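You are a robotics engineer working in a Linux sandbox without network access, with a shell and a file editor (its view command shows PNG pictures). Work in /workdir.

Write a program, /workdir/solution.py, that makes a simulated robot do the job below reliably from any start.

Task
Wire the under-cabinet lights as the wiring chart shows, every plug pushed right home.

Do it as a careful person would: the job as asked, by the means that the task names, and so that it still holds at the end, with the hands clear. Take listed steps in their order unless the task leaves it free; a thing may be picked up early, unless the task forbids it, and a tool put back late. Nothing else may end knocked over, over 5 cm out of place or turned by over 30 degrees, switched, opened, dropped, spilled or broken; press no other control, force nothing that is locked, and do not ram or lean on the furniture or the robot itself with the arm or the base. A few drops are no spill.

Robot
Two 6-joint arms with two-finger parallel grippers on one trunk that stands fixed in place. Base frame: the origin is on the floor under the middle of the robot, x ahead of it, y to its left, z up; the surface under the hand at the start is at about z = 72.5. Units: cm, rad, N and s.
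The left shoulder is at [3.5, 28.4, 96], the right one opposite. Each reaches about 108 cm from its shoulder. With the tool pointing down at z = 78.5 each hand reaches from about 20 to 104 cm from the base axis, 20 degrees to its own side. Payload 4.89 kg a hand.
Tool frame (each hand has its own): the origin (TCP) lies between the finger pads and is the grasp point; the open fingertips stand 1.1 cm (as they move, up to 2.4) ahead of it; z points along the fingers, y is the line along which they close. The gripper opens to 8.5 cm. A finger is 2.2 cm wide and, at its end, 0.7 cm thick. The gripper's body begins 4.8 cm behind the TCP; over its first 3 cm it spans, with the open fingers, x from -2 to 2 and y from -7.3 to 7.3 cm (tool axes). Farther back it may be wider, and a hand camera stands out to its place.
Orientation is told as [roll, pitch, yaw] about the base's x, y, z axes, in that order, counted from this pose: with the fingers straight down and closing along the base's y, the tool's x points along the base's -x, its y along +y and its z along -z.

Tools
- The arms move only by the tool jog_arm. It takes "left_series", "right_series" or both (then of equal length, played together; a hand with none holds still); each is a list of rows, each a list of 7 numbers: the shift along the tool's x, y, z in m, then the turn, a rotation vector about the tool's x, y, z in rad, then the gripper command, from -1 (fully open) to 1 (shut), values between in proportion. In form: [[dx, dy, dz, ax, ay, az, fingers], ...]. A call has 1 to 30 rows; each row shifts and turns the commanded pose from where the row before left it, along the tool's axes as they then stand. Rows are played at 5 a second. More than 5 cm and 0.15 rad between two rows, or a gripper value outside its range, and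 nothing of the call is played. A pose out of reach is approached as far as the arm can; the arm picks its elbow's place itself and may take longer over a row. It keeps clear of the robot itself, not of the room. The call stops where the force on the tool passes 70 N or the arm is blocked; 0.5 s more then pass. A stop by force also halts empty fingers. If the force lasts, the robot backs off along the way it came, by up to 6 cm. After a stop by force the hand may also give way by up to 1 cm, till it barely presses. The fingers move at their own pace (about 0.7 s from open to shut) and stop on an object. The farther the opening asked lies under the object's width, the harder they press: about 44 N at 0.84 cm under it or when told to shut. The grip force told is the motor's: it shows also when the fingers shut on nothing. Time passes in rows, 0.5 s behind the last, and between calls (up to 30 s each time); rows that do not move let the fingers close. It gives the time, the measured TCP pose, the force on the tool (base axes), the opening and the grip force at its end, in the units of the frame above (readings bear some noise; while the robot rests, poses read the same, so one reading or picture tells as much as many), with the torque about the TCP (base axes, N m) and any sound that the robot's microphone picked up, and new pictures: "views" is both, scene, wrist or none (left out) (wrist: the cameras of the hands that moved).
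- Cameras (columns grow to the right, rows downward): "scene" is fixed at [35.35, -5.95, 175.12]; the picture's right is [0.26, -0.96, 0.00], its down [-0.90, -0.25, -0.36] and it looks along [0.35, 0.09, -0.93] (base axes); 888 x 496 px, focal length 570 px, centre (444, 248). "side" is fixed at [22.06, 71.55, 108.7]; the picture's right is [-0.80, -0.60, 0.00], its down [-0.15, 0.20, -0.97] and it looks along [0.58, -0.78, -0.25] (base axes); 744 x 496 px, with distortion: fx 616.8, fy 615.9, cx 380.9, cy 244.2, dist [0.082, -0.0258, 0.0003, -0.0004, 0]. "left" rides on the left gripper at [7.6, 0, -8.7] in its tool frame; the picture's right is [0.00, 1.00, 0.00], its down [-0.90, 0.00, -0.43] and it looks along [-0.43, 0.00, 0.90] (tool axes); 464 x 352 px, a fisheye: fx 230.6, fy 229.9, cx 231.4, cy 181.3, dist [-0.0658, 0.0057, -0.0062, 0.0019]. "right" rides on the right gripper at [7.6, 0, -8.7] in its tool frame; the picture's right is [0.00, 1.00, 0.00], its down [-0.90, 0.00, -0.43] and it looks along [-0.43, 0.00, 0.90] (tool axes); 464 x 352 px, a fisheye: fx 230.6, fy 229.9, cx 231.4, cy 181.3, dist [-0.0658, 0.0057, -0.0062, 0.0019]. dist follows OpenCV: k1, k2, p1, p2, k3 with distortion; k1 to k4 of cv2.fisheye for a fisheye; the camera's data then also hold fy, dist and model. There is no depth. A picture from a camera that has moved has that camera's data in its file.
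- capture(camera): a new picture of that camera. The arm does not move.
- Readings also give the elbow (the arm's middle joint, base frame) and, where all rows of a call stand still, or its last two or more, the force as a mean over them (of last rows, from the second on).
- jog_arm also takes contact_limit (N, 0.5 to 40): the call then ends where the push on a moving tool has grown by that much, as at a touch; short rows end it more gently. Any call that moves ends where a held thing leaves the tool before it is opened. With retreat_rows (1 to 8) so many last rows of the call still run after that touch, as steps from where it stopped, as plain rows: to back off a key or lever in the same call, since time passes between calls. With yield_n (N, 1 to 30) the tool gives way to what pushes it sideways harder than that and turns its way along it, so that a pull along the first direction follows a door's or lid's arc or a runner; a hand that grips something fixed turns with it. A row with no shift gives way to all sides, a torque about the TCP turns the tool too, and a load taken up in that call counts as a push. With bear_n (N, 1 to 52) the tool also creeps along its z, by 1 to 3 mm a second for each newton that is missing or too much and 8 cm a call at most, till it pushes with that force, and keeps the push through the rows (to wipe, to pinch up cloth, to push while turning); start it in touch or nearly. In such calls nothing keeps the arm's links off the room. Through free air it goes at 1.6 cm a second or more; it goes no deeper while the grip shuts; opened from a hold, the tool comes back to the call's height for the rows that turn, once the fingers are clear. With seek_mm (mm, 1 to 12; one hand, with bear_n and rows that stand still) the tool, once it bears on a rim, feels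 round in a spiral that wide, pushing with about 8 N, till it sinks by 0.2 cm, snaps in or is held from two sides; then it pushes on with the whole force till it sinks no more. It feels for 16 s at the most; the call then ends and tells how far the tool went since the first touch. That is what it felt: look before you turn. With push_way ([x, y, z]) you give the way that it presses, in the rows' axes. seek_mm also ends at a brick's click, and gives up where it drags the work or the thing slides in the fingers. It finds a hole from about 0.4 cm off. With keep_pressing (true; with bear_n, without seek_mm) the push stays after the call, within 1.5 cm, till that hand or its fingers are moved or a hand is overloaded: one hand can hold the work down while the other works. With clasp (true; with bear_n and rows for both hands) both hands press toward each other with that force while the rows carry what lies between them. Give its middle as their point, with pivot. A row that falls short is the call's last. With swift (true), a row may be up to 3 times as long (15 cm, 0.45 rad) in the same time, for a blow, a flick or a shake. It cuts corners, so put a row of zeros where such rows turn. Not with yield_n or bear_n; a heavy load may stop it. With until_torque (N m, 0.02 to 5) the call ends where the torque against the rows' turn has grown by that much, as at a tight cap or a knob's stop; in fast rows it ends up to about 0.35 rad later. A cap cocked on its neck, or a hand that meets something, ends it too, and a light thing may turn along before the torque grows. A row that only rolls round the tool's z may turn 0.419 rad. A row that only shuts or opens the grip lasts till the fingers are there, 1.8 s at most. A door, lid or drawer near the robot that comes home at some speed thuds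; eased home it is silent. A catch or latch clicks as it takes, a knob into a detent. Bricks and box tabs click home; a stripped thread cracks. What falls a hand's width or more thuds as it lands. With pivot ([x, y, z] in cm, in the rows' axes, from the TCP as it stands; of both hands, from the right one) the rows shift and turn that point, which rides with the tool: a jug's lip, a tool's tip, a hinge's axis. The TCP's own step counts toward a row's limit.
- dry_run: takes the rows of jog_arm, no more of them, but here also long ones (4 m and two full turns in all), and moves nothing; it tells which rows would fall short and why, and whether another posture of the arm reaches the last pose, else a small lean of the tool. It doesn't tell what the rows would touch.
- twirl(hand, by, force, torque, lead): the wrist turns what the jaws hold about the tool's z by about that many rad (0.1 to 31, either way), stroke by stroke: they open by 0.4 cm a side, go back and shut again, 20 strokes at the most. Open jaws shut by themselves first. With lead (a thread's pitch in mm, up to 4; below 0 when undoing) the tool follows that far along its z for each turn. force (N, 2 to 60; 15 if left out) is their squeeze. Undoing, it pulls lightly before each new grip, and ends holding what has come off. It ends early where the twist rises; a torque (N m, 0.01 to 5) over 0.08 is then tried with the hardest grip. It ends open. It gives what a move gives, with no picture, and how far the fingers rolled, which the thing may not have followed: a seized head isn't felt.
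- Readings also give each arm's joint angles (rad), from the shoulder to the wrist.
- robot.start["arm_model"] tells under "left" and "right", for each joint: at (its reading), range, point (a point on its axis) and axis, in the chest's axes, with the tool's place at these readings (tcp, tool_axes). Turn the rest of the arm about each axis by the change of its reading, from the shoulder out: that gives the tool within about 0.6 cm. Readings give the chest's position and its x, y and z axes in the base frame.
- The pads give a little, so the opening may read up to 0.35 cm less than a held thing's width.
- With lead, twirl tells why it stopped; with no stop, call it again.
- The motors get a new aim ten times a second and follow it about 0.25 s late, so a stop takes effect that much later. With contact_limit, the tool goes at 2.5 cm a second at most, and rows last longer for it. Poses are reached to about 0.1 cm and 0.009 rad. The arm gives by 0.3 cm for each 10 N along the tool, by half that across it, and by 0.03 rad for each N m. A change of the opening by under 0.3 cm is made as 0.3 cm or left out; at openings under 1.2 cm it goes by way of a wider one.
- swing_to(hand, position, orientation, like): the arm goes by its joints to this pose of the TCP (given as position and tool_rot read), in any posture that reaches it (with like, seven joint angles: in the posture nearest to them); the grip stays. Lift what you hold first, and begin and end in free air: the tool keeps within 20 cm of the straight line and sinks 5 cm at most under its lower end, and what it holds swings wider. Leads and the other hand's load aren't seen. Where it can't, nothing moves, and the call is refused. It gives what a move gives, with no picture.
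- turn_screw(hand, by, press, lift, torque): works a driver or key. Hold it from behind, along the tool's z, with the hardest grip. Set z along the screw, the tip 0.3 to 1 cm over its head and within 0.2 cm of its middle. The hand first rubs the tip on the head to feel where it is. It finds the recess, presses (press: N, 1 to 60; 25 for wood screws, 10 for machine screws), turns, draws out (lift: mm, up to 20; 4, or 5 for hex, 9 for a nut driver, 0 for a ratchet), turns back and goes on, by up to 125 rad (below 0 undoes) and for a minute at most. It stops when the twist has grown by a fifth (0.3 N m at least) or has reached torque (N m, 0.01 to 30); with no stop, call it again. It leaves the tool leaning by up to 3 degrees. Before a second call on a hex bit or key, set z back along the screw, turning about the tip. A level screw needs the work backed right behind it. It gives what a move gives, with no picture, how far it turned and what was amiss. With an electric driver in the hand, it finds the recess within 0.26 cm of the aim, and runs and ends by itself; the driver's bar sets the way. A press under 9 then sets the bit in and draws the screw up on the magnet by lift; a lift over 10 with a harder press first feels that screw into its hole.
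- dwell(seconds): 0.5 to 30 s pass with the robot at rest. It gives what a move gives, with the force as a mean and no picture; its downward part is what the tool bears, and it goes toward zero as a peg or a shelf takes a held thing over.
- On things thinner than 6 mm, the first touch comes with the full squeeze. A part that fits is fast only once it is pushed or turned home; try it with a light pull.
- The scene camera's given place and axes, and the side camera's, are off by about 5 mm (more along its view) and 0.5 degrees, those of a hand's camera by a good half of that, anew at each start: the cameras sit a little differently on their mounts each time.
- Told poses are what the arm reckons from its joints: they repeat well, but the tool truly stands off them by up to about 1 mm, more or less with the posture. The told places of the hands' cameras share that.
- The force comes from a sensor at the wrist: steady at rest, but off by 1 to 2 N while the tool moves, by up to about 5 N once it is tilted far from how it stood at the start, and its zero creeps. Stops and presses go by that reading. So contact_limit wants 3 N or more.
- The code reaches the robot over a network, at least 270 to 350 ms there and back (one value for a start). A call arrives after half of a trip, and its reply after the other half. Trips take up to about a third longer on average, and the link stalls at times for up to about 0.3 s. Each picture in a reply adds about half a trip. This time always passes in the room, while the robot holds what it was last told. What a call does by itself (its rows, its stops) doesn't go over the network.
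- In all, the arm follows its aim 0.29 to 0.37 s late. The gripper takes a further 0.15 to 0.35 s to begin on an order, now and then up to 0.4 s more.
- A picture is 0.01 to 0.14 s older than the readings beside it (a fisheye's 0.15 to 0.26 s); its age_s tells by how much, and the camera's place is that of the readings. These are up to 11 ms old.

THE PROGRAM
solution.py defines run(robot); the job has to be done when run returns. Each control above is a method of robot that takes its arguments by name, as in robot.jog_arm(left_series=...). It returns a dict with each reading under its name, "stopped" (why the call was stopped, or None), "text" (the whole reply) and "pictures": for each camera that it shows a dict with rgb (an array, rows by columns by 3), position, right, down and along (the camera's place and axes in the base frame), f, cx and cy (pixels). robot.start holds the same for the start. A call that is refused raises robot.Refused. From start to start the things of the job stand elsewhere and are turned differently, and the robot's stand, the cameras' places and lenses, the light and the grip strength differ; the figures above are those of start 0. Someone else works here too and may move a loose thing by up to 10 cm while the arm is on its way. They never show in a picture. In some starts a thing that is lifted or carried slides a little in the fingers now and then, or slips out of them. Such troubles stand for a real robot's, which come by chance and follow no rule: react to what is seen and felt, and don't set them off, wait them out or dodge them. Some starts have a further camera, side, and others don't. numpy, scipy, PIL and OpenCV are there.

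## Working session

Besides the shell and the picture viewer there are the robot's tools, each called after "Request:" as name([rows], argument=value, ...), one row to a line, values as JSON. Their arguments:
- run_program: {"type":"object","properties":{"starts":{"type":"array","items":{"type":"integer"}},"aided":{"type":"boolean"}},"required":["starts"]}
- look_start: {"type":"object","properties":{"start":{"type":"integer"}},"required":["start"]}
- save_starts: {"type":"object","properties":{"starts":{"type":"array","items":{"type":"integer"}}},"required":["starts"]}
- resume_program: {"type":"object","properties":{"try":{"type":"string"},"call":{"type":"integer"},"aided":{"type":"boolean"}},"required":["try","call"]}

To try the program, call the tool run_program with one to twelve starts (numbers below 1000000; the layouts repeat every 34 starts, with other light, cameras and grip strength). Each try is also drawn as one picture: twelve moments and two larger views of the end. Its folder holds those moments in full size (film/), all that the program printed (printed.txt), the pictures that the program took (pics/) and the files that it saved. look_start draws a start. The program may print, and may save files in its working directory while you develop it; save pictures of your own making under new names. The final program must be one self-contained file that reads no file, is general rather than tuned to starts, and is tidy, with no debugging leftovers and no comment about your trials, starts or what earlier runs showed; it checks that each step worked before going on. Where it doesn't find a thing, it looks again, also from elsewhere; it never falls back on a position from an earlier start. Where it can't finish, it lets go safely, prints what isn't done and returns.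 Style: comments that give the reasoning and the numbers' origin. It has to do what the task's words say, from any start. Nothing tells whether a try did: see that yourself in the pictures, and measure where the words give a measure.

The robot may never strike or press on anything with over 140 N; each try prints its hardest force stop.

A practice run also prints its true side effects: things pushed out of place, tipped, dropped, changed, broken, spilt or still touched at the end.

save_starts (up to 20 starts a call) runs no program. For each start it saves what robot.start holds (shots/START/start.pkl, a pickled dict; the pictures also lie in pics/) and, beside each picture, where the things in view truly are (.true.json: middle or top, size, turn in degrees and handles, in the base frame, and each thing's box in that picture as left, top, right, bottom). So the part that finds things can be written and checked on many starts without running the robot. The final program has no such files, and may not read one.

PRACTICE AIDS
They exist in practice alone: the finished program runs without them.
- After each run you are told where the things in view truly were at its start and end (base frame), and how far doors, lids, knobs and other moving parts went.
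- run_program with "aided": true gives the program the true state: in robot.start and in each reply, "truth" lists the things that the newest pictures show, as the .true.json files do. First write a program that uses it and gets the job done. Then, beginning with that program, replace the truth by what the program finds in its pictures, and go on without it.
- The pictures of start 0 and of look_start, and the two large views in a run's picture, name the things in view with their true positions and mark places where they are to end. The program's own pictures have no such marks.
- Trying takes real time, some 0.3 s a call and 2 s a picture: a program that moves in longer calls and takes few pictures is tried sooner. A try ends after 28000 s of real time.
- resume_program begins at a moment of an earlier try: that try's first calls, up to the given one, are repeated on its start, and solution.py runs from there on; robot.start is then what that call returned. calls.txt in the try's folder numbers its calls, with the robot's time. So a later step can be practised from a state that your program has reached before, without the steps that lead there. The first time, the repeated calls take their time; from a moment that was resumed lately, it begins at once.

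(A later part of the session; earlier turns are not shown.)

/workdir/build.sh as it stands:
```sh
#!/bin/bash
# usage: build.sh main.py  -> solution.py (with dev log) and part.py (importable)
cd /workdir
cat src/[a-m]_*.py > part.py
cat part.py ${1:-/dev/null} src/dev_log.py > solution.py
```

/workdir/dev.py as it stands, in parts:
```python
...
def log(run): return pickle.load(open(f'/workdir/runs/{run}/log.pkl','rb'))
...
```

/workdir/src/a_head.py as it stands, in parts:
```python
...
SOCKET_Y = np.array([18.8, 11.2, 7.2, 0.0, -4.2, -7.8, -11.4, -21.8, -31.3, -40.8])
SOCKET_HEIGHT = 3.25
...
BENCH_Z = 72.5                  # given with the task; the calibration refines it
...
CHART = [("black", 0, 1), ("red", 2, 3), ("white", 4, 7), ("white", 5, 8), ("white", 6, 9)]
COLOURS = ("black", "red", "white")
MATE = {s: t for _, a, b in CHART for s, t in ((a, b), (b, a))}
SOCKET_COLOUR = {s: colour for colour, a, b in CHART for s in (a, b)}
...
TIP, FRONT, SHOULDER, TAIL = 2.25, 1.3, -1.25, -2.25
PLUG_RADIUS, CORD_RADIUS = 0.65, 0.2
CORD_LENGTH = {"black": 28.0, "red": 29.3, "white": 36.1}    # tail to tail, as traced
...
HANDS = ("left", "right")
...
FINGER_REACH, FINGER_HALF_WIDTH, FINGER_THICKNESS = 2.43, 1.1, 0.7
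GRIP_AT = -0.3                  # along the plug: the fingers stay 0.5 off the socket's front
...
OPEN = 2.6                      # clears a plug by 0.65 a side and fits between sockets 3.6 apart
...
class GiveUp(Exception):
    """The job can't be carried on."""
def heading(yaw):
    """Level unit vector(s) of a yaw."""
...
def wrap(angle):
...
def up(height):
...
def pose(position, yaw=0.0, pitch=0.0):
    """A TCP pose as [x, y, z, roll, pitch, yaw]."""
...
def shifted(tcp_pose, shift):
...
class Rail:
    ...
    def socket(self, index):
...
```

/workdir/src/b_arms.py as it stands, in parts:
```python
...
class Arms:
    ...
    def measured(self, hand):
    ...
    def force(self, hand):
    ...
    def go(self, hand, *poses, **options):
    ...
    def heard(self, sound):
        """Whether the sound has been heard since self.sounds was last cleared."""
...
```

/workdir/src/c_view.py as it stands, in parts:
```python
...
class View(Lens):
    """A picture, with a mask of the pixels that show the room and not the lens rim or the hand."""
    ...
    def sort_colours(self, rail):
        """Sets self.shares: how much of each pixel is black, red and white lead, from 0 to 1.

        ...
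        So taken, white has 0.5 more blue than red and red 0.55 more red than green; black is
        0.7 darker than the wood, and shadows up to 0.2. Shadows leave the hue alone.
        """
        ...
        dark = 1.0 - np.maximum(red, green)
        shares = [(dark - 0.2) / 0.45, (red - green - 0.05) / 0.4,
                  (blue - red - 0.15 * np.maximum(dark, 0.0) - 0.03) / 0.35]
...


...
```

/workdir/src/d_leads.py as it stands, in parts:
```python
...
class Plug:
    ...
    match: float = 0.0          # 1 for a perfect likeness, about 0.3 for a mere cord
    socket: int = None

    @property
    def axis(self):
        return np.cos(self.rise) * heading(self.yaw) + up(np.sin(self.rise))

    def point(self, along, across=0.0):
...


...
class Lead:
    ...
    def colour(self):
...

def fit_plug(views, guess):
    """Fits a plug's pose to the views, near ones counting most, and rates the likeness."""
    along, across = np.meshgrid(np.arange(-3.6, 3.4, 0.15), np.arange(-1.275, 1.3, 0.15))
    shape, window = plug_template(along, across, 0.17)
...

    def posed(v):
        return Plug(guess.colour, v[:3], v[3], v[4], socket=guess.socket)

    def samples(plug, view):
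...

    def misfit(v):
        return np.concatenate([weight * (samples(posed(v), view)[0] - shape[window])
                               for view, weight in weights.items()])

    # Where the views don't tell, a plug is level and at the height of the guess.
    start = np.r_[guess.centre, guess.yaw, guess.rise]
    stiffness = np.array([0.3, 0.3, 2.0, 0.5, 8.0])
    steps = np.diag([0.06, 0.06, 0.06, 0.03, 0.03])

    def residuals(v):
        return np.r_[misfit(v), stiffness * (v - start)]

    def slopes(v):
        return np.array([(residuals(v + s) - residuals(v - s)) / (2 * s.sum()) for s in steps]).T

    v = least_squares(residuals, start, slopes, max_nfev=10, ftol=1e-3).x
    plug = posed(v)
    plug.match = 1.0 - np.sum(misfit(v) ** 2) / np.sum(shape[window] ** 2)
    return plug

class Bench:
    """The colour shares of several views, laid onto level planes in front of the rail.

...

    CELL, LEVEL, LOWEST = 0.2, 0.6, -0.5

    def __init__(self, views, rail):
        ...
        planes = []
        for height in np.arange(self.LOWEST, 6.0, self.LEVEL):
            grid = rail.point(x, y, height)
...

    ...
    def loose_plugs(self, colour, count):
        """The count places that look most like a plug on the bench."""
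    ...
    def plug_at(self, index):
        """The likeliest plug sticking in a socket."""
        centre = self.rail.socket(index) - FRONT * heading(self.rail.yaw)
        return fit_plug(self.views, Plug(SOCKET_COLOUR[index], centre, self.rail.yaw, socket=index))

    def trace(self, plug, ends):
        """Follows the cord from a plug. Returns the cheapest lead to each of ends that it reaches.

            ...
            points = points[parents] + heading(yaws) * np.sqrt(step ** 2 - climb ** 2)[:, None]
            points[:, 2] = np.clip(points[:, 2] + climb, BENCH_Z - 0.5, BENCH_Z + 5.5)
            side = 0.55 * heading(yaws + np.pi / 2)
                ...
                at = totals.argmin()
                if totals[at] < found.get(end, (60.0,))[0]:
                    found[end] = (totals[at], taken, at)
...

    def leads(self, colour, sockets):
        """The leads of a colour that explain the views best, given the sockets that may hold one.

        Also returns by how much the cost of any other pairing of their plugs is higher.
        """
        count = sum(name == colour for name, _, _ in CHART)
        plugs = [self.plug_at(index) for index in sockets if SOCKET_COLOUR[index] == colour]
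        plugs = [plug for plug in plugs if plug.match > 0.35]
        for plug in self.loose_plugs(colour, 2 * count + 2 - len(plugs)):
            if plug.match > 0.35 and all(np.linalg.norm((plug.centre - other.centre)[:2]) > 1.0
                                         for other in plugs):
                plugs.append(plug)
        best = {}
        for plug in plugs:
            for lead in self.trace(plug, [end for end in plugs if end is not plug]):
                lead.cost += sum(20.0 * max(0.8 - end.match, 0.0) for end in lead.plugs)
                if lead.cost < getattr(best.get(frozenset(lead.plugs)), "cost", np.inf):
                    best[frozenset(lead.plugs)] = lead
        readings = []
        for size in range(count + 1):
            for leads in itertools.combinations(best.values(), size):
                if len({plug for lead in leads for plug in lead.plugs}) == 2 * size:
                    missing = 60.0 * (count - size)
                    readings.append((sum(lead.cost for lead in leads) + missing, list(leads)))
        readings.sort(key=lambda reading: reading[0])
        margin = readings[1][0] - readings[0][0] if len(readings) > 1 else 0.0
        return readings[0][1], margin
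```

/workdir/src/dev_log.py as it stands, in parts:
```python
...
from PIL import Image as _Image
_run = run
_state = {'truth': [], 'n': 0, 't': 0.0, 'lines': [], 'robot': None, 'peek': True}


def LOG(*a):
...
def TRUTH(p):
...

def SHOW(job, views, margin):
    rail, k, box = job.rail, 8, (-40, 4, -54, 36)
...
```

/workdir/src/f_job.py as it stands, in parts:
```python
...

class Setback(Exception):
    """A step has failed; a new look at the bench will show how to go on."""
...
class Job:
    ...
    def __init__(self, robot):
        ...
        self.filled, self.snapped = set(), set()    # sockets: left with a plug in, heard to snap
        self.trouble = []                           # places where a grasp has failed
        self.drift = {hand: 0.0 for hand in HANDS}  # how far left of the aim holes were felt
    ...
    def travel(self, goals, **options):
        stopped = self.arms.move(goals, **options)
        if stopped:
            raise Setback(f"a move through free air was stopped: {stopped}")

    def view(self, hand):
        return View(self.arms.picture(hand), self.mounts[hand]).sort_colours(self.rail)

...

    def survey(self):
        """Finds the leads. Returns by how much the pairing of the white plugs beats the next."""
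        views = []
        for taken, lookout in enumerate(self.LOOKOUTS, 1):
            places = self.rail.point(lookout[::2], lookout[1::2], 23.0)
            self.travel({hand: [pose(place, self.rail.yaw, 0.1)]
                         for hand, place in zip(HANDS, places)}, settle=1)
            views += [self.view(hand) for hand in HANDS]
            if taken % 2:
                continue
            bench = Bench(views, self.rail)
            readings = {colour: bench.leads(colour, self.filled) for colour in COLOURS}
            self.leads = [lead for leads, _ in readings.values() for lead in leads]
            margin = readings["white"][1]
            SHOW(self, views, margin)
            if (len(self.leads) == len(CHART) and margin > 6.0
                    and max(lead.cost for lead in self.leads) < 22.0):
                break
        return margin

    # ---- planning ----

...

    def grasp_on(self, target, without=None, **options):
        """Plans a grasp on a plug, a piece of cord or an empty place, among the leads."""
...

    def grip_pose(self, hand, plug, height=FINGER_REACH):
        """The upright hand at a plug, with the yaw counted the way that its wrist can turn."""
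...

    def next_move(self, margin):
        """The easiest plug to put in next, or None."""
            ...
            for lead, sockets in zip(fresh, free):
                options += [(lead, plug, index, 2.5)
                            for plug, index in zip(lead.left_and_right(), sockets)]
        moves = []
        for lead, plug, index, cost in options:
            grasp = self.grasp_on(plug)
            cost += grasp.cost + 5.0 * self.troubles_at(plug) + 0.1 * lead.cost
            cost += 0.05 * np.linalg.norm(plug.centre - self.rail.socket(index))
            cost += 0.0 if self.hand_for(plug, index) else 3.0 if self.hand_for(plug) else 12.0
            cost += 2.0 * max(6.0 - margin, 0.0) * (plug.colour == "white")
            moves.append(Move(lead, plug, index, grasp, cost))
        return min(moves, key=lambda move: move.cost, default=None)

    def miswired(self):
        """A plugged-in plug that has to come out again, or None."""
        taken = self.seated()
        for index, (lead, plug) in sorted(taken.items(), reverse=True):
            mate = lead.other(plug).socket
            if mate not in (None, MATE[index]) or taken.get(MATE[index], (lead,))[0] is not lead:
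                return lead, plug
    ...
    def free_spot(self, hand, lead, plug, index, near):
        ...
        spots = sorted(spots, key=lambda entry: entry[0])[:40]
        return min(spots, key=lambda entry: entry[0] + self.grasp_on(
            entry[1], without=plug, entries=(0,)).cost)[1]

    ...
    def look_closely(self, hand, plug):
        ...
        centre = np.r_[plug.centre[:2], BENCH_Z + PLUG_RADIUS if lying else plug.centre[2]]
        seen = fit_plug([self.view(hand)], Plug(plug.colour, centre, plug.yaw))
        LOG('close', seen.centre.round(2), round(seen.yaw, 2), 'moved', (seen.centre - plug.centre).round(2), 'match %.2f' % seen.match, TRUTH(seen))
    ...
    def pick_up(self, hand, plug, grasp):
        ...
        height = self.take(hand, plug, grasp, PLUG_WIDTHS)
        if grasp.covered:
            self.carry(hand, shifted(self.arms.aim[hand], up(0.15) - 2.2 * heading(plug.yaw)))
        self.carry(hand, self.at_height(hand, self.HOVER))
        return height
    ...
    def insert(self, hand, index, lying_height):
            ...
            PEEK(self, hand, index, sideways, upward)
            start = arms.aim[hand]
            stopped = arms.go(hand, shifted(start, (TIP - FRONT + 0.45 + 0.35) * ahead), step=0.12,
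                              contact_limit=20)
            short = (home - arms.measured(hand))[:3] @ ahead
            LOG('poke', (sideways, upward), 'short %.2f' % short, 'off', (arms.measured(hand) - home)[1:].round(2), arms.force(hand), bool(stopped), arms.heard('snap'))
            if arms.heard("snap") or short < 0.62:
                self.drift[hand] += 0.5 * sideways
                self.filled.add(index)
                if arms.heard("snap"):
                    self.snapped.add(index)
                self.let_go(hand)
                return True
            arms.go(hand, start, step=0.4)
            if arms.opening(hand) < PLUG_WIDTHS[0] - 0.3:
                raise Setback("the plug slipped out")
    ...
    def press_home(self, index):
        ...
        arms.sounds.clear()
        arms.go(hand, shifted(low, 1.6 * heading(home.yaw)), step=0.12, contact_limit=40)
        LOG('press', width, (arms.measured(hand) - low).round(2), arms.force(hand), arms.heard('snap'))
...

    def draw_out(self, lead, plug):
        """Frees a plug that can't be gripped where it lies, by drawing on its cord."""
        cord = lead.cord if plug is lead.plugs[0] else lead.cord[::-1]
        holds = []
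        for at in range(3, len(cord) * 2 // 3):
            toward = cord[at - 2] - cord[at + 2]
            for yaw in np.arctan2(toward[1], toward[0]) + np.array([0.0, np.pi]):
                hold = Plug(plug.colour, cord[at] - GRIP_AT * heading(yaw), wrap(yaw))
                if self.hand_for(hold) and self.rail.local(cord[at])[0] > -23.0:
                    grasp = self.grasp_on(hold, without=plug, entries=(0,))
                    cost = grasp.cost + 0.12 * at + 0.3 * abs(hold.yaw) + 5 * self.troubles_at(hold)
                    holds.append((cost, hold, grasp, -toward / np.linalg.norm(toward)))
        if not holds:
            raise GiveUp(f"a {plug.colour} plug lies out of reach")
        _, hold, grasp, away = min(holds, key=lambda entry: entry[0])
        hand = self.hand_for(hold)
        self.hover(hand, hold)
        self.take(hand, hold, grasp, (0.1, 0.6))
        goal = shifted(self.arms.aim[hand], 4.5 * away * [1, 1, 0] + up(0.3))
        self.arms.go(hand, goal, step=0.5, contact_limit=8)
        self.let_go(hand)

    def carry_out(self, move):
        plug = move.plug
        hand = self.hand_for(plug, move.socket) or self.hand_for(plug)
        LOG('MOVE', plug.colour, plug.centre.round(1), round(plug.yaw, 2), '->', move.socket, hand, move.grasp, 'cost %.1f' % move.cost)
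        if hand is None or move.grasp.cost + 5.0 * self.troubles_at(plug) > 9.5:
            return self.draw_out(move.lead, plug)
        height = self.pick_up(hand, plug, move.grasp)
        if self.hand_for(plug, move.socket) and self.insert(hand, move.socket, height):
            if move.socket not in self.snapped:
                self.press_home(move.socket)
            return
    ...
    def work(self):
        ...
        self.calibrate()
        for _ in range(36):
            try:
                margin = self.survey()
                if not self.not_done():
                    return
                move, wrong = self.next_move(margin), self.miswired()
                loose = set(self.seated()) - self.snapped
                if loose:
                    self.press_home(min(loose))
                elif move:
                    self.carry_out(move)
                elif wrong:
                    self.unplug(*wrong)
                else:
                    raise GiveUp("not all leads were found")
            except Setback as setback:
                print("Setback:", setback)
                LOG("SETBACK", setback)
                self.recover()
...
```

View /workdir/tmp/a.png

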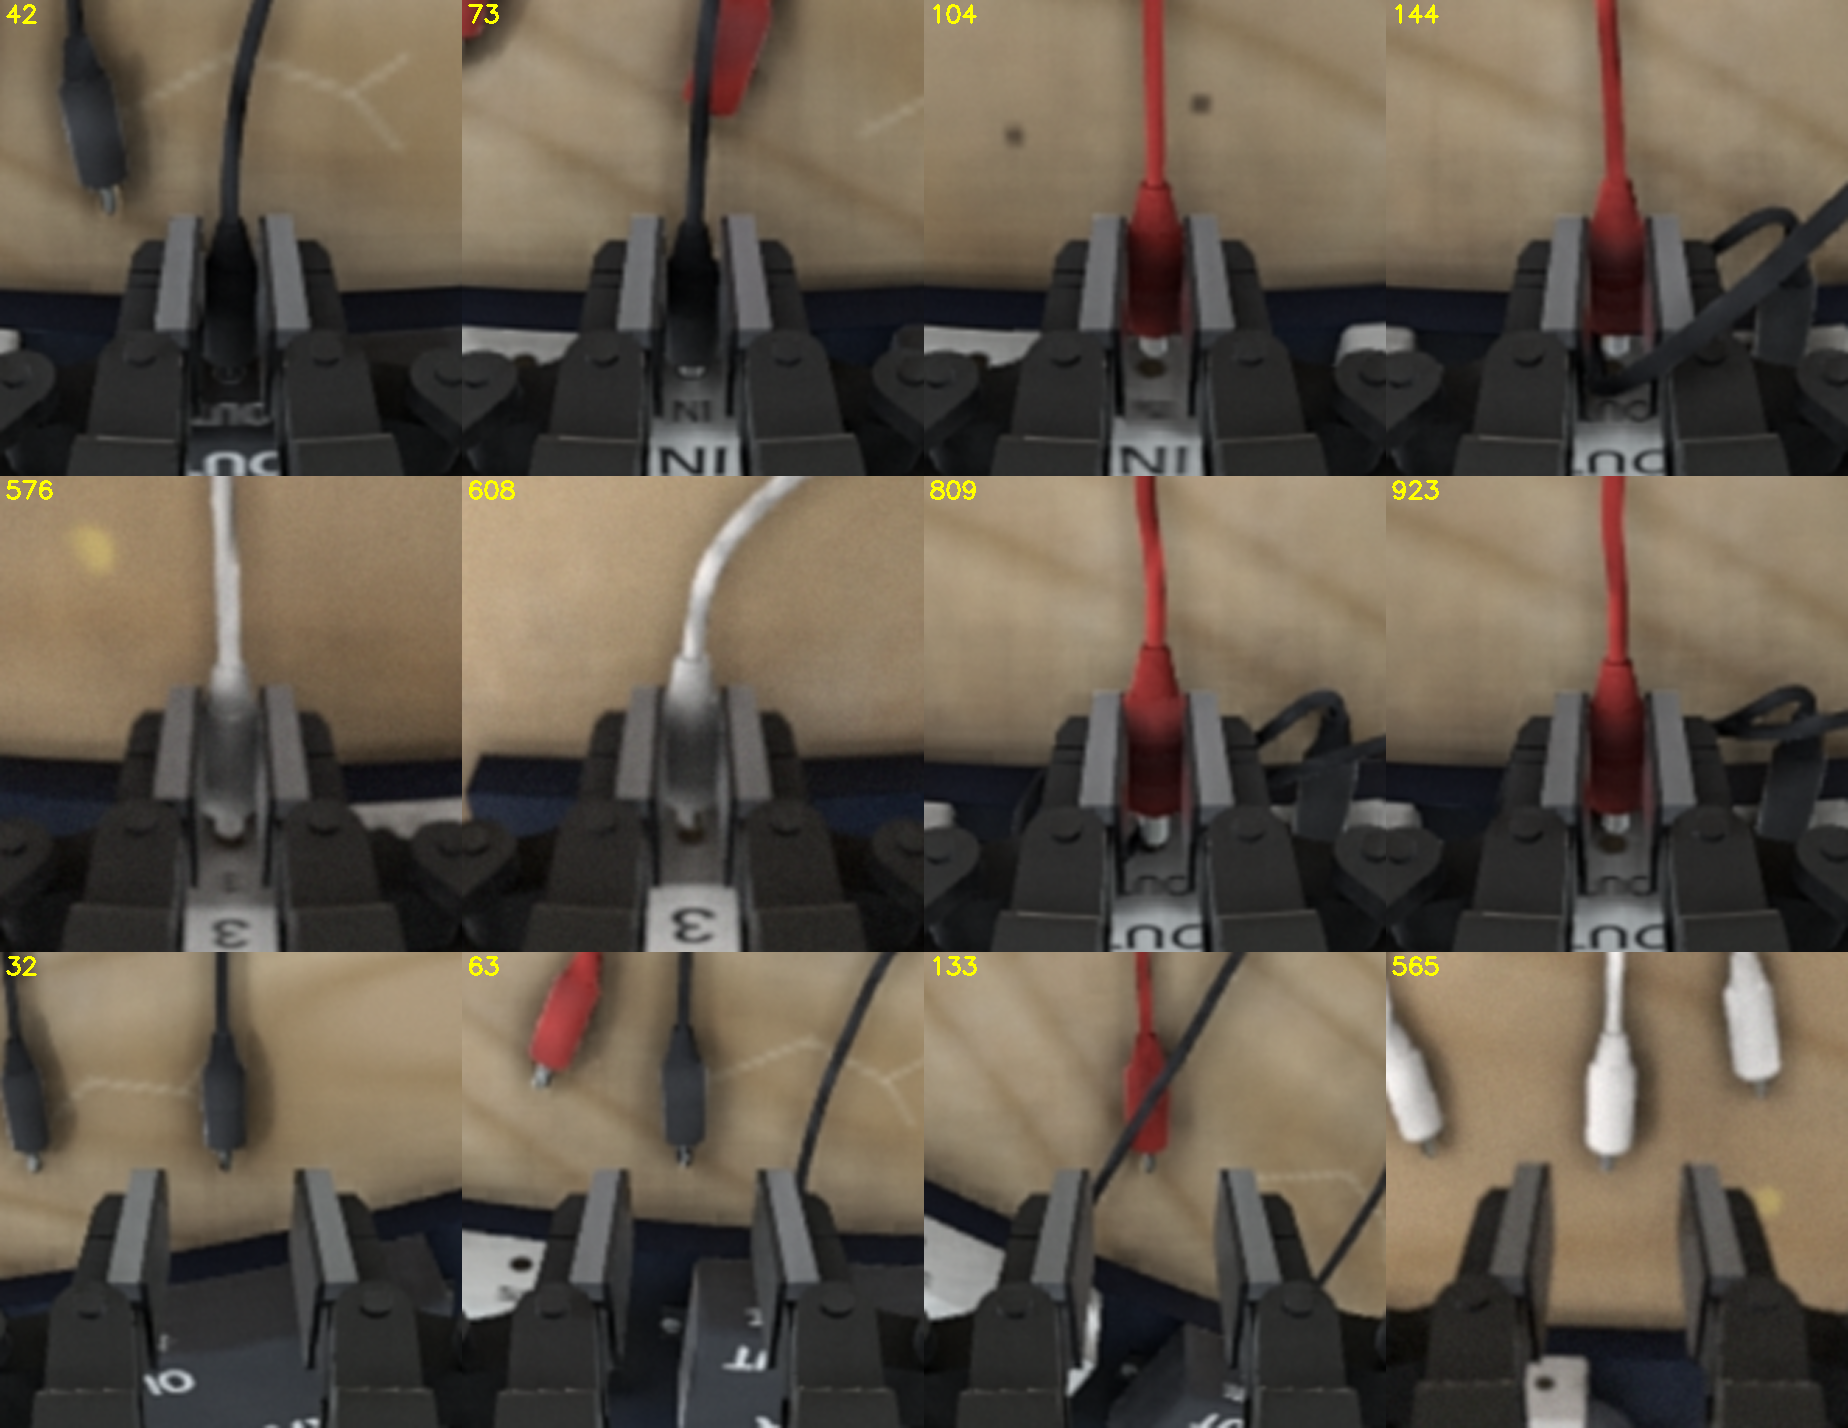

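```bash
cd /workdir && cat > src/e_plan.py <<'E'


# ------------------------------------------------------------------------------------------------
# Where the fingers have room
# ------------------------------------------------------------------------------------------------

@dataclass
class Grasp:
    """How to get the fingers round a plug: come down on its line, then slide along the bench."""
    entry: float                # along the plug from the grip, where they come down
    aside: float                # across it
    exit: float                 # along it, where the held plug is free to rise
    cost: float                 # 0 in the clear, 10 or more if a finger would land on something


def cord_outline(cord):
    """A cord as a chain of balls: rows of x, y, z, radius."""
    points = np.linspace(cord[:-1], cord[1:], 3, endpoint=False).reshape(-1, 3)
    return np.c_[points, np.full(len(points), CORD_RADIUS)]


def plug_outline(plug):
    """A plug as a chain of balls. Where a plugged-in one stands, the fingers are 0.7 thicker."""
    along = np.arange(TAIL, TIP, 0.25)
    radii = np.interp(along, [TAIL, SHOULDER, FRONT - 0.3, FRONT + 0.3],
                      [CORD_RADIUS, PLUG_RADIUS, PLUG_RADIUS, 0.3])
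    return np.c_[plug.point(along), radii + 0.7 * (plug.socket is not None)]


def plan_grasp(target, own_cord, cords, plugs, rail, reach=5):
    """The best grasp on target, entering up to reach from it, among other cords and plugs."""
    outer = OPEN / 2 + FINGER_THICKNESS

    def local(outlines):
        balls = np.concatenate([np.zeros((0, 4)), *outlines])
        offset = balls[:, :3] - target.point(GRIP_AT)
        return np.c_[offset @ heading(target.yaw), offset @ heading(target.yaw + np.pi / 2),
                     balls[:, 3]]

    def crowding(balls, places, aside=0.0, band=(0.0, outer)):
        """1 if a ball is in the band that the fingers cover between places, 0 if all are 0.4 off.

        That is about how well the cords are traced.
        """
        along = np.maximum(min(places) - balls[:, 0], balls[:, 0] - max(places)) - FINGER_HALF_WIDTH
        across = abs(balls[:, 1] - aside)
        across = np.maximum(band[0] - across, across - band[1])
        gaps = np.hypot(np.maximum(along, 0.0), np.maximum(across, 0.0)) - balls[:, 2]
        return np.clip(1.0 - gaps.min(initial=1.0) / 0.4, 0.0, 1.0)

    own, cords = local(map(cord_outline, own_cord)), local(map(cord_outline, cords))
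    loose = local(plug_outline(plug) for plug in plugs if plug.socket is None)
    fixed = local(plug_outline(plug) for plug in plugs if plug.socket is not None)
    grasps = []
    for entry, aside in itertools.product(range(-reach, reach + 1), (0.0, -0.35, 0.35)):
        # Another cord must not come between the fingers either, or the plug would lift it along.
        # One that the fingers push ahead of them as they slide stays outside.
        cost = (0.3 * abs(entry) + 0.5 * (entry > 0) + abs(aside)
                + 10.0 * crowding(cords, [entry], aside) + 1.5 * crowding(cords, [entry, 0], aside)
                + 10.0 * crowding(loose, [entry, 0], aside) + 20.0 * crowding(fixed, [entry, 0])
                + 8.0 * crowding(own, [entry, 0], aside, band=(OPEN / 2, outer)))
        # At the height of the housings the open hand is 3.8 wide to either side.
        corners = target.point(GRIP_AT + max(entry, 0) + np.array([[1], [-1]]) * FINGER_HALF_WIDTH,
                               np.array([3.8, -3.8]))
        cost += 20.0 * np.clip(1.0 + rail.local(corners)[..., 0].max() / 0.4, 0.0, 1.0)
        grasps.append(Grasp(entry, aside, entry, cost))
    grasp = min(grasps, key=lambda candidate: candidate.cost)
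    nose = TIP - GRIP_AT - FINGER_HALF_WIDTH + 0.3
    while -7.0 < grasp.exit <= 0 and crowding(cords, [grasp.exit, grasp.exit + nose], band=(0, 0.7)):
        grasp.exit -= 0.5
    return grasp


def hanging_cord(rail, colour, first, second):
    """About where a cord will hang once it is plugged into two sockets: a cubic of its length."""
    t = np.linspace(0.0, 1.0, 50)
    y = SOCKET_Y[first] + (SOCKET_Y[second] - SOCKET_Y[first]) * t ** 2 * (3 - 2 * t)
    arcs = [rail.point(TAIL - FRONT - depth * 4 * t * (1 - t), y, SOCKET_HEIGHT)
            for depth in np.arange(4.0, 16.0, 0.5)]
    return min(arcs, key=lambda arc: abs(np.linalg.norm(np.diff(arc, axis=0), axis=1).sum()
                                         - CORD_LENGTH[colour]))
E
python - <<'E'
s=open('src/c_view.py').read()
s=s.replace("(dark - 0.2) / 0.45,","(dark - 0.26) / 0.38,").replace("0.7 darker than the wood, and shadows up to 0.2.","0.7 darker than the wood, and most shadows under 0.3.")
open('src/c_view.py','w').write(s)

s=open('src/d_leads.py').read()
s=s.replace('''    socket: int = None

''','''    socket: int = None
    sureness: float = np.inf    # how much worse the views fit if its other end is elsewhere

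''',1)
s=s.replace('''def fit_plug(views, guess):
    """Fits a plug's pose to the views, near ones counting most, and rates the likeness."""
''','''def fit_plug(views, guess, stiffness=(0.3, 0.3, 2.0, 0.5, 8.0)):
    """Fits a plug's pose to the views, near ones counting most, and rates the likeness.

    stiffness holds it to the guess along its axis, across it, in height, in yaw and in rise.
    """
''')
s=s.replace('''        return Plug(guess.colour, v[:3], v[3], v[4], socket=guess.socket)
''','''        return Plug(guess.colour, guess.point(v[0], v[1]) + up(v[2]), guess.yaw + v[3],
                    guess.rise + v[4], socket=guess.socket)
''')
a=s.index("    def misfit(v):"); b=s.index("class Bench:")
s=s[:a]+'''    def misfit(v):
        return np.concatenate([weight * (samples(posed(v), view)[0] - shape[window])
                               for view, weight in weights.items()])

    def residuals(v):
        return np.r_[misfit(v), v * stiffness]

    def slopes(v):
        steps = np.diag([0.06, 0.06, 0.06, 0.03, 0.03])     # about half a pixel
        return np.array([(residuals(v + s) - residuals(v - s)) / (2 * s.sum()) for s in steps]).T

    v = least_squares(residuals, np.zeros(5), slopes, max_nfev=8, ftol=3e-3).x
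    plug = posed(v)
    plug.match = 1.0 - np.sum(misfit(v) ** 2) / np.sum(shape[window] ** 2)
    return plug


'''+s[b:]
s=s.replace("CELL, LEVEL, LOWEST = 0.2, 0.6, -0.5","CELL, LEVEL, LOWEST, HIGHEST = 0.2, 0.6, -0.5, 8.0")
s=s.replace("np.arange(self.LOWEST, 6.0, self.LEVEL)","np.arange(self.LOWEST, self.HIGHEST, self.LEVEL)")
s=s.replace("BENCH_Z - 0.5, BENCH_Z + 5.5)","BENCH_Z + self.LOWEST, BENCH_Z + self.HIGHEST)")
s=s.replace('''        return fit_plug(self.views, Plug(SOCKET_COLOUR[index], centre, self.rail.yaw, socket=index))
''','''        return fit_plug(self.views, Plug(SOCKET_COLOUR[index], centre, self.rail.yaw, socket=index),
                        stiffness=(3.0, 10.0, 20.0, 20.0, 40.0))
''')
s=s.replace("found.get(end, (60.0,))[0]","found.get(end, (np.inf,))[0]").replace("Returns the cheapest lead to each of ends that it reaches.","Returns the cheapest lead to each of ends.")
a=s.index("    def leads(self")
s=s[:a]+'''    def leads(self, colour, sockets):
        """The leads of a colour that explain the views best. Only sockets may hold a plug."""
        count = sum(name == colour for name, _, _ in CHART)
        plugs = [self.plug_at(index) for index in sockets if SOCKET_COLOUR[index] == colour]
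        plugs = [plug for plug in plugs if plug.match > 0.45]
        for plug in self.loose_plugs(colour, 2 * count + 2 - len(plugs)):
            if plug.match > 0.45 and all(np.linalg.norm((plug.centre - other.centre)[:2]) > 1.0
                                         for other in plugs):
                plugs.append(plug)
        best = {}
        for plug in plugs:
            for lead in self.trace(plug, [end for end in plugs if end is not plug]):
                # Two clear plugs make a lead even where their cord is hidden.
                lead.cost = min(lead.cost, 30.0 + 0.1 * lead.cost)
                lead.cost += sum(40.0 * max(0.85 - end.match, 0.0) for end in lead.plugs
                                 if end.socket is None)
                if lead.cost < getattr(best.get(frozenset(lead.plugs)), "cost", np.inf):
                    best[frozenset(lead.plugs)] = lead
        readings = []
        for size in range(count + 1):
            for leads in itertools.combinations(best.values(), size):
                ends = {plug: lead.other(plug).socket for lead in leads for plug in lead.plugs}
                if len(ends) == 2 * size:
                    # Plugs in a pair of sockets were put there as the ends of one cord.
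                    wired = sum(MATE.get(plug.socket, -1) == end for plug, end in ends.items())
                    cost = sum(lead.cost for lead in leads) + 55.0 * (count - size) - 2.0 * wired
                    readings.append((cost, leads, ends))
        least, leads, ends = min(readings, key=lambda reading: reading[0])
        for plug in ends:
            plug.sureness = min(cost for cost, _, other in readings
                                if other.get(plug, -1) != ends[plug]) - least
        return list(leads)
'''
open('src/d_leads.py','w').write(s)

s=open('src/f_job.py').read()
s=s.replace('''        stopped = self.arms.move(goals, **options)
        if stopped:
            raise Setback(f"a move through free air was stopped: {stopped}")
''','''        stopped = self.arms.move(goals, **options)
        if stopped:
            raise Setback(f"a move through free air was stopped: {stopped}")
        for hand in goals:      # unloaded, a hand stands where it is told to: no error builds up
            self.arms.aim[hand] = self.arms.measured(hand)
''')
a=s.index("    def survey(self):"); b=s.index("    # ---- planning ----")
s=s[:a]+'''    def survey(self):
        """Finds the leads, from more places if any is missing or in doubt."""
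        views = []
        for taken, lookout in enumerate(self.LOOKOUTS, 1):
            places = self.rail.point(lookout[::2], lookout[1::2], 23.0)
            self.travel({hand: [pose(place, self.rail.yaw, 0.1)]
                         for hand, place in zip(HANDS, places)}, settle=1)
            views += [self.view(hand) for hand in HANDS]
            if taken % 2:
                continue
            bench = Bench(views, self.rail)
            self.leads = [lead for colour in COLOURS for lead in bench.leads(colour, self.filled)]
            SHOW(self, views)
            if len(self.leads) == len(CHART) and all(
                    plug.sureness > SURE and (lead.cost < 25.0 or plug.socket is not None)
                    for lead in self.leads for plug in lead.plugs):
                return

'''+s[b:]
a=s.index("    def grasp_on("); b=s.index("    def grip_pose(")
s=s[:a]+'''    def grasp_on(self, target, lead, moved=None, **options):
        """Plans a grasp on a lead's plug or cord, or on the place that its plug is moved to."""
        plugs = [plug for other in self.leads for plug in other.plugs
                 if plug is not target and plug is not moved]
        cords = [other.cord for other in self.leads if other is not lead]
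        return plan_grasp(target, [] if moved else [lead.cord], cords, plugs, self.rail, **options)

'''+s[b:]
s=s.replace("def next_move(self, margin):","def next_move(self):")
s=s.replace("options += [(lead, plug, index, 2.5)","options += [(lead, plug, index, 2.0)")
a=s.index("        moves = []\n"); b=s.index("    def miswired(")
s=s[:a]+'''        moves = []
        for lead, plug, index, cost in options:
            grasp = self.grasp_on(plug, lead)
            cost += grasp.cost + 5.0 * self.troubles_at(plug) + 0.1 * lead.cost
            cost += 0.05 * np.linalg.norm(plug.centre - self.rail.socket(index))
            cost += 0.0 if self.hand_for(plug, index) else 3.0 if self.hand_for(plug) else 12.0
            cost += 3.0 * max(SURE - plug.sureness, 0.0)
            # Plugs that this cord is going to hang over had better be put in first.
            arc = hanging_cord(self.rail, plug.colour, index, MATE[index])
            cost += sum(3.0 * (np.linalg.norm((arc - end.centre)[:, :2], axis=1).min() < 3.0)
                        for other in self.leads if other is not lead
                        for end in other.plugs if end.socket is None)
            moves.append(Move(lead, plug, index, grasp, cost))
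        return min(moves, key=lambda move: move.cost, default=None)

'''+s[b:]
s=s.replace('''        return min(spots, key=lambda entry: entry[0] + self.grasp_on(
            entry[1], without=plug, entries=(0,)).cost)[1]''','''        return min(spots, key=lambda entry: entry[0]
                   + self.grasp_on(entry[1], lead, moved=plug, reach=0).cost)[1]''')
s=s.replace("seen = fit_plug([self.view(hand)], Plug(plug.colour, centre, plug.yaw))","seen = fit_plug([self.view(hand)], Plug(plug.colour, centre, plug.yaw),\n                        stiffness=(0.3, 0.3, 100.0, 0.5, 100.0))     # one view tells no height")
s=s.replace('''        if grasp.covered:
            self.carry(hand, shifted(self.arms.aim[hand], up(0.15) - 2.2 * heading(plug.yaw)))
''','''        if grasp.exit:
            self.carry(hand, shifted(self.arms.aim[hand], up(0.1) + grasp.exit * heading(plug.yaw)))
''')
a=s.index("            start = arms.aim[hand]\n"); b=s.index("                self.drift[hand] +=")
s=s[:a]+'''            start = arms.aim[hand]
            # The arm gives 0.035 for each newton, so aiming 1.0 too deep pushes with 28 N.
            deep = shifted(start, (TIP - FRONT + 0.45 + 1.0) * ahead)
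            stopped = arms.go(hand, deep, step=0.15, contact_limit=18)
            short = (home - arms.measured(hand))[:3] @ ahead
            LOG('poke', (sideways, upward), 'short %.2f' % short, 'off', (arms.measured(hand) - home)[1:].round(2), arms.force(hand), bool(stopped), arms.heard('snap'), TRUTH(self.home_plug(hand, index)))
            if not arms.heard("snap") and short < 0.78:
                arms.go(hand, deep, step=0.2, settle=1)
                short = (home - arms.measured(hand))[:3] @ ahead
                LOG('push', 'short %.2f' % short, arms.force(hand), arms.heard('snap'), TRUTH(self.home_plug(hand, index)))
            if arms.heard("snap") or short < 0.62:
'''+s[b:]
s=s.replace("shifted(low, 1.6 * heading(home.yaw)), step=0.12, contact_limit=40)","shifted(low, 2.4 * heading(home.yaw)), step=0.2, contact_limit=40)")
s=s.replace('''            self.snapped.add(index)
        self.let_go(hand)

    def unplug''','''            self.snapped.add(index)
        self.pressed.append(index)
        self.let_go(hand)

    def unplug''')
s=s.replace("        self.trouble = []  ","        self.pressed = []                           # sockets pressed on since their plug went in\n        self.trouble = []  ")
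s=s.replace('''                self.filled.add(index)
''','''                self.filled.add(index)
                self.snapped.discard(index)
                self.pressed = [other for other in self.pressed if other != index]
''')
a=s.index("    def draw_out("); b=s.index("    def carry_out(")
s=s[:a]+'''    def draw_out(self, lead, plug):
        """Frees a plug that can't be gripped where it lies, by drawing on its cord."""
        cord = lead.cord if plug is lead.plugs[0] else lead.cord[::-1]

        def on_cord(at, turn=0.0):
            toward = cord[max(at - 2, 0)] - cord[at + 2]
            yaw = wrap(np.arctan2(toward[1], toward[0]) + turn)
            return Plug(plug.colour, cord[at] - GRIP_AT * heading(yaw), yaw)

        holds = []
        for at, turn in itertools.product(range(2, len(cord) * 2 // 3), (0.0, np.pi)):
            hold = on_cord(at, turn)
            if self.hand_for(hold) and self.rail.local(hold.centre)[0] > -23.0:
                grasp = self.grasp_on(hold, lead, reach=0)
                cost = grasp.cost + 0.2 * at + 0.3 * abs(hold.yaw) + 5.0 * self.troubles_at(hold)
                holds.append((cost, hold, grasp, -on_cord(at).axis))
        if not holds:
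            raise GiveUp(f"a {plug.colour} plug lies out of reach")
        _, hold, grasp, away = min(holds, key=lambda entry: entry[0])
        # The plug follows the way that its cord lies; draw it as far as the first clear place.
        steps = min(range(2, 12), key=lambda at: 0.4 * at + 20.0 * (self.rail.local(cord[at])[0] < -21)
                    + self.grasp_on(on_cord(at), lead, moved=plug, reach=0).cost)
        length = np.linalg.norm(cord[steps] - plug.centre) + 0.5
        hand = self.hand_for(hold)
        LOG('DRAW', hold.centre.round(1), round(hold.yaw, 2), grasp, 'by %.1f' % length)
        self.hover(hand, hold)
        self.take(hand, hold, grasp, (0.05, 0.6))
        self.arms.go(hand, shifted(self.arms.aim[hand], length * away + up(0.2)), step=0.5,
                     contact_limit=6)
        self.let_go(hand)

'''+s[b:]
s=s.replace("move.grasp.cost + 5.0 * self.troubles_at(plug) > 9.5","move.grasp.cost + 4.0 * self.troubles_at(plug) > 7.5")
a=s.index("                margin = self.survey()"); b=s.index("            except Setback as setback")
s=s[:a]+'''                self.survey()
                if not self.not_done():
                    return
                move, wrong = self.next_move(), self.miswired()
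                unsure = min(set(self.seated()) - self.snapped, default=None)
                if unsure is not None and self.pressed.count(unsure) < 2:
                    self.press_home(unsure)
                elif unsure is not None:
                    self.unplug(*self.seated()[unsure])
                elif move:
                    self.carry_out(move)
                elif wrong:
                    self.unplug(*wrong)
                else:
                    raise GiveUp("not all leads were found")
'''+s[b:]
s=s.replace("for _ in range(36):","for _ in range(24):")
s=s.replace('''class Setback(Exception):''','''SURE = 5.0                      # a pairing that fits this much better than any other is trusted


class Setback(Exception):''')
open('src/f_job.py','w').write(s)
s=open('src/dev_log.py').read()
s=s.replace("def SHOW(job, views, margin):","def SHOW(job, views):\n    margin = min([p.sureness for l in job.leads for p in l.plugs] + [99])")
s=s.replace("'peek': True","'peek': False").replace("_run = run\n","_run = run\nnp.set_printoptions(suppress=True)\n")
open('src/dev_log.py','w').write(s)
E
./build.sh
cat >> dev.py <<'E'
def states(L):
    out=[]
    for i,(n,k,r) in enumerate(L):
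        if n=='state':
            caps=[(kk['camera'],list(rr['pictures'].values())[0],rr.get('truth')) for nn,kk,rr in L[:i] if nn=='capture'][-r['views']:]
            out.append((r,caps))
    return out
def views_of(st):
    r,caps=st; rail=S.Rail(*r['rail'])
    return rail,[S.View(p,r['mounts'][h]).sort_colours(rail) for h,p,_ in caps]
def read(st):
    rail,views=views_of(st); b=S.Bench(views,rail)
    return rail,views,[l for c in S.COLOURS for l in b.leads(c,st[0]['filled'])]
def desc(leads,rail): return ' '.join('%s%.0f[%s]'%(l.colour[0],l.cost,' '.join(('%.2f'%p.match)[1:]+('' if p.socket is None else '@%d%+.1f'%(p.socket,rail.local(p.centre)[0]+S.FRONT))+('' if p.sureness>20 else '?%.0f'%p.sureness) for p in l.plugs)) for l in leads)
class FakeRobot:
    def __init__(s,L): s.start=L[0][2]
def fakejob(L,rail,leads):
    j=S.Job(FakeRobot(L)); j.rail=rail; j.rails={h:rail for h in S.HANDS}; j.leads=leads; return j
E
cat > t4.py <<'E'
from dev import *
L=log(sys.argv[1]); ST=states(L)
for i in map(int,sys.argv[2:]):
    t=time.time(); rail,views,leads=read(ST[i]); t1=time.time()
    j=fakejob(L,rail,leads); m=j.next_move()
    print(i,'%.1f+%.1fs'%(t1-t,time.time()-t1),desc(leads,rail))
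    if m: print('   ',m.plug.colour,m.plug.centre.round(1),m.socket,m.grasp,round(m.cost,1))
E
python t4.py 010_start2 0 2 4 6 8 10 42 48 52 56 66
python - <<'E'
import cProfile,pstats
from dev import *
L=log('010_start2'); ST=states(L)
cProfile.run('read(ST[48])','/tmp/prof'); pstats.Stats('/tmp/prof').sort_stats('cumtime').print_stats(12)
E
```

```text
0 6.5+0.1s b5[.92 .94] r7[.98 .97] w5[.96 .96] w4[.94 .94] w7[.94 .93]
    black [77.7 23.2 73.1] 0 Grasp(entry=0, aside=0.0, exit=0, cost=np.float64(0.0)) 5.9
2 5.9+0.1s b6[.70@0-0.5 .84] r8[.97 .97] w5[.94 .95] w6[.95 .95] w5[.93 .94]
    white [72.2 -0.2 73.3] 4 Grasp(entry=0, aside=0.0, exit=0, cost=np.float64(0.0)) 6.2
4 5.9+0.1s b6[.79@1-0.4 .71@0-0.5] r9[.94 .97] w5[.96 .96] w4[.95 .92] w6[.93 .95]
    white [72.1 -0.2 73.3] 4 Grasp(entry=0, aside=0.0, exit=0, cost=np.float64(0.0)) 6.1
6 5.7+0.1s b7[.77@1-0.4 .69@0-0.5] r8[.95?7 .94@3+0.0?7] w10[.97 .76] w4[.94 .94] w6[.94 .95]
    white [ 71.4 -10.1  73.2] 7 Grasp(entry=0, aside=0.0, exit=0, cost=np.float64(0.0)) 6.8
8 5.9+0.0s r7[.97?6 .95@3+0.0?6] w7[.93 .93] w4[.94 .93] w12[.75 .96]
    red [68.4 17.5 73.2] 2 Grasp(entry=0, aside=0.0, exit=0, cost=np.float64(0.0)) 4.5
10 6.1+0.0s r8[.96@2-0.0 .95@3-0.1] w4[.95 .92] w6[.96 .84] w5[.94 .94]
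    white [ 71.4 -10.2  73.2] 7 Grasp(entry=0, aside=0.0, exit=0, cost=np.float64(0.0)) 6.4
42 6.3+0.1s b55[.47@1-0.2?4 .57@0-0.3?4] r8[.96@3+0.2?2 .96?2] w5[.96 .90] w4[.94 .94] w5[.94 .96]
    white [ 71.4 -10.1  73.2] 7 Grasp(entry=0, aside=0.0, exit=0, cost=np.float64(0.0)) 6.4
48 5.9+0.0s b36[.56@0-0.3 .45@1-0.3] r7[.95@3+0.1?2 .96?2] w5[.91@9-0.1 .95@6+0.1] w4[.93 .93@8-0.2] w5[.96 .88]
    white [ 71.4 -10.1  73.2] 7 Grasp(entry=0, aside=0.0, exit=0, cost=np.float64(0.0)) 3.4
52 5.4+0.0s r7[.95@3+0.1?1 .96?1] w5[.94@8-0.1 .95@5-0.0] w5[.96@6+0.0 .91@9+0.0] w5[.91@7-0.1 .92]
    white [72.3 -0.5 73.2] 4 Grasp(entry=-2, aside=0.0, exit=-2.5, cost=np.float64(2.1)) 3.1
56 5.7+0.0s b37[.59@0-0.3 .62@1-0.2] r5[.97 .95@3+0.2] w5[.93@7-0.2 .91@4-0.2] w5[.95@5+0.0 .95@8-0.1] w5[.93@9-0.1 .93@6+0.0]
    red [54.3 10.8 73.2] 2 Grasp(entry=0, aside=0.0, exit=0, cost=np.float64(0.0)) 2.0
66 5.3+0.0s r6[.96@3+0.0?13 .95@2-0.0?13] w5[.92@4-0.1 .91@7-0.2] w5[.95@5+0.0 .93@8-0.1] w4[.92@9-0.2 .94@6-0.0]
Wed Dec 30 17:49:18 2026    /tmp/prof

         928689 function calls (928641 primitive calls) in 5.877 seconds

   Ordered by: cumulative time
   List reduced from 290 to 12 due to restriction <12>

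   ncalls  tottime  percall  cumtime  percall filename:lineno(function)
        1    0.000    0.000    5.878    5.878 {built-in method builtins.exec}
        1    0.001    0.001    5.878    5.878 <string>:1(<module>)
        1    0.000    0.000    5.877    5.877 /workdir/dev.py:41(read)
        3    0.004    0.001    5.078    1.693 /workdir/part.py:597(leads)
       13    0.311    0.024    2.781    0.214 /workdir/part.py:550(trace)
        3    0.056    0.019    1.980    0.660 /workdir/part.py:519(loose_plugs)
     2064    0.270    0.000    1.651    0.001 /workdir/part.py:515(share)
      216    1.362    0.006    1.362    0.006 {filter2D}
     2064    1.038    0.001    1.038    0.001 {built-in method scipy.ndimage._nd_image.geometric_transform}
       16    0.001    0.000    0.854    0.053 /workdir/part.py:439(fit_plug)
```

```bash
cd /workdir && python - <<'E'
s=open('src/d_leads.py').read()
a=s.index("        plugs = [plug for plug in plugs if plug.match > 0.45]"); b=s.index("        best = {}")
s=s[:a]+'''        for plug in self.loose_plugs(colour, 2 * count + 2 - len(plugs)):
            # What reaches into the rail is a plugged-in one, seen against the bench.
            if (plug.match > 0.5 and self.rail.local(plug.point(TIP))[0] < 0.6
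                    and all(np.linalg.norm((plug.centre - other.centre)[:2]) > 1.0 for other in plugs)):
                plugs.append(plug)
'''+s[b:]
s=s.replace('''                lead.cost += sum(40.0 * max(0.85 - end.match, 0.0) for end in lead.plugs
                                 if end.socket is None)
''','''                for end in lead.plugs:      # a black plug hardly shows against the dark rail
                    usual = 0.45 if colour == "black" and end.socket is not None else 0.85
                    lead.cost += 40.0 * max(usual - end.match, 0.0)
''')
open('src/d_leads.py','w').write(s)
E
./build.sh; python t4.py 010_start2 6 8 10 42 48 52 66 | grep -v '^   '
```

```text
6 5.1+0.0s b7[.77@1-0.4 .69@0-0.5] r8[.95 .94@3+0.0] w10[.97 .76] w4[.94 .94] w6[.94 .95]
8 5.2+0.0s r7[.97 .95@3+0.0] w7[.93 .93] w4[.94 .93] w12[.75 .96]
10 5.4+0.0s r8[.96@2-0.0 .95@3-0.1] w4[.95 .92] w6[.96 .84] w5[.94 .94]
42 5.5+0.0s b55[.47@1-0.2?4 .57@0-0.3?4] r8[.96@3+0.2?7 .96?7] w5[.96 .90] w4[.94 .94] w5[.94 .96]
48 5.0+0.0s b36[.56@0-0.3 .45@1-0.3] r7[.95@3+0.1?7 .96?7] w5[.91@9-0.1 .95@6+0.1] w4[.93 .93@8-0.2] w5[.96 .88]
52 4.9+0.0s r7[.95@3+0.1?5 .96?5] w5[.94@8-0.1 .95@5-0.0] w5[.96@6+0.0 .91@9+0.0] w5[.91@7-0.1 .92]
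66 4.9+0.0s r6[.96@3+0.0 .95@2-0.0] w5[.92@4-0.1 .91@7-0.2] w5[.95@5+0.0 .93@8-0.1] w4[.92@9-0.2 .94@6-0.0]
```

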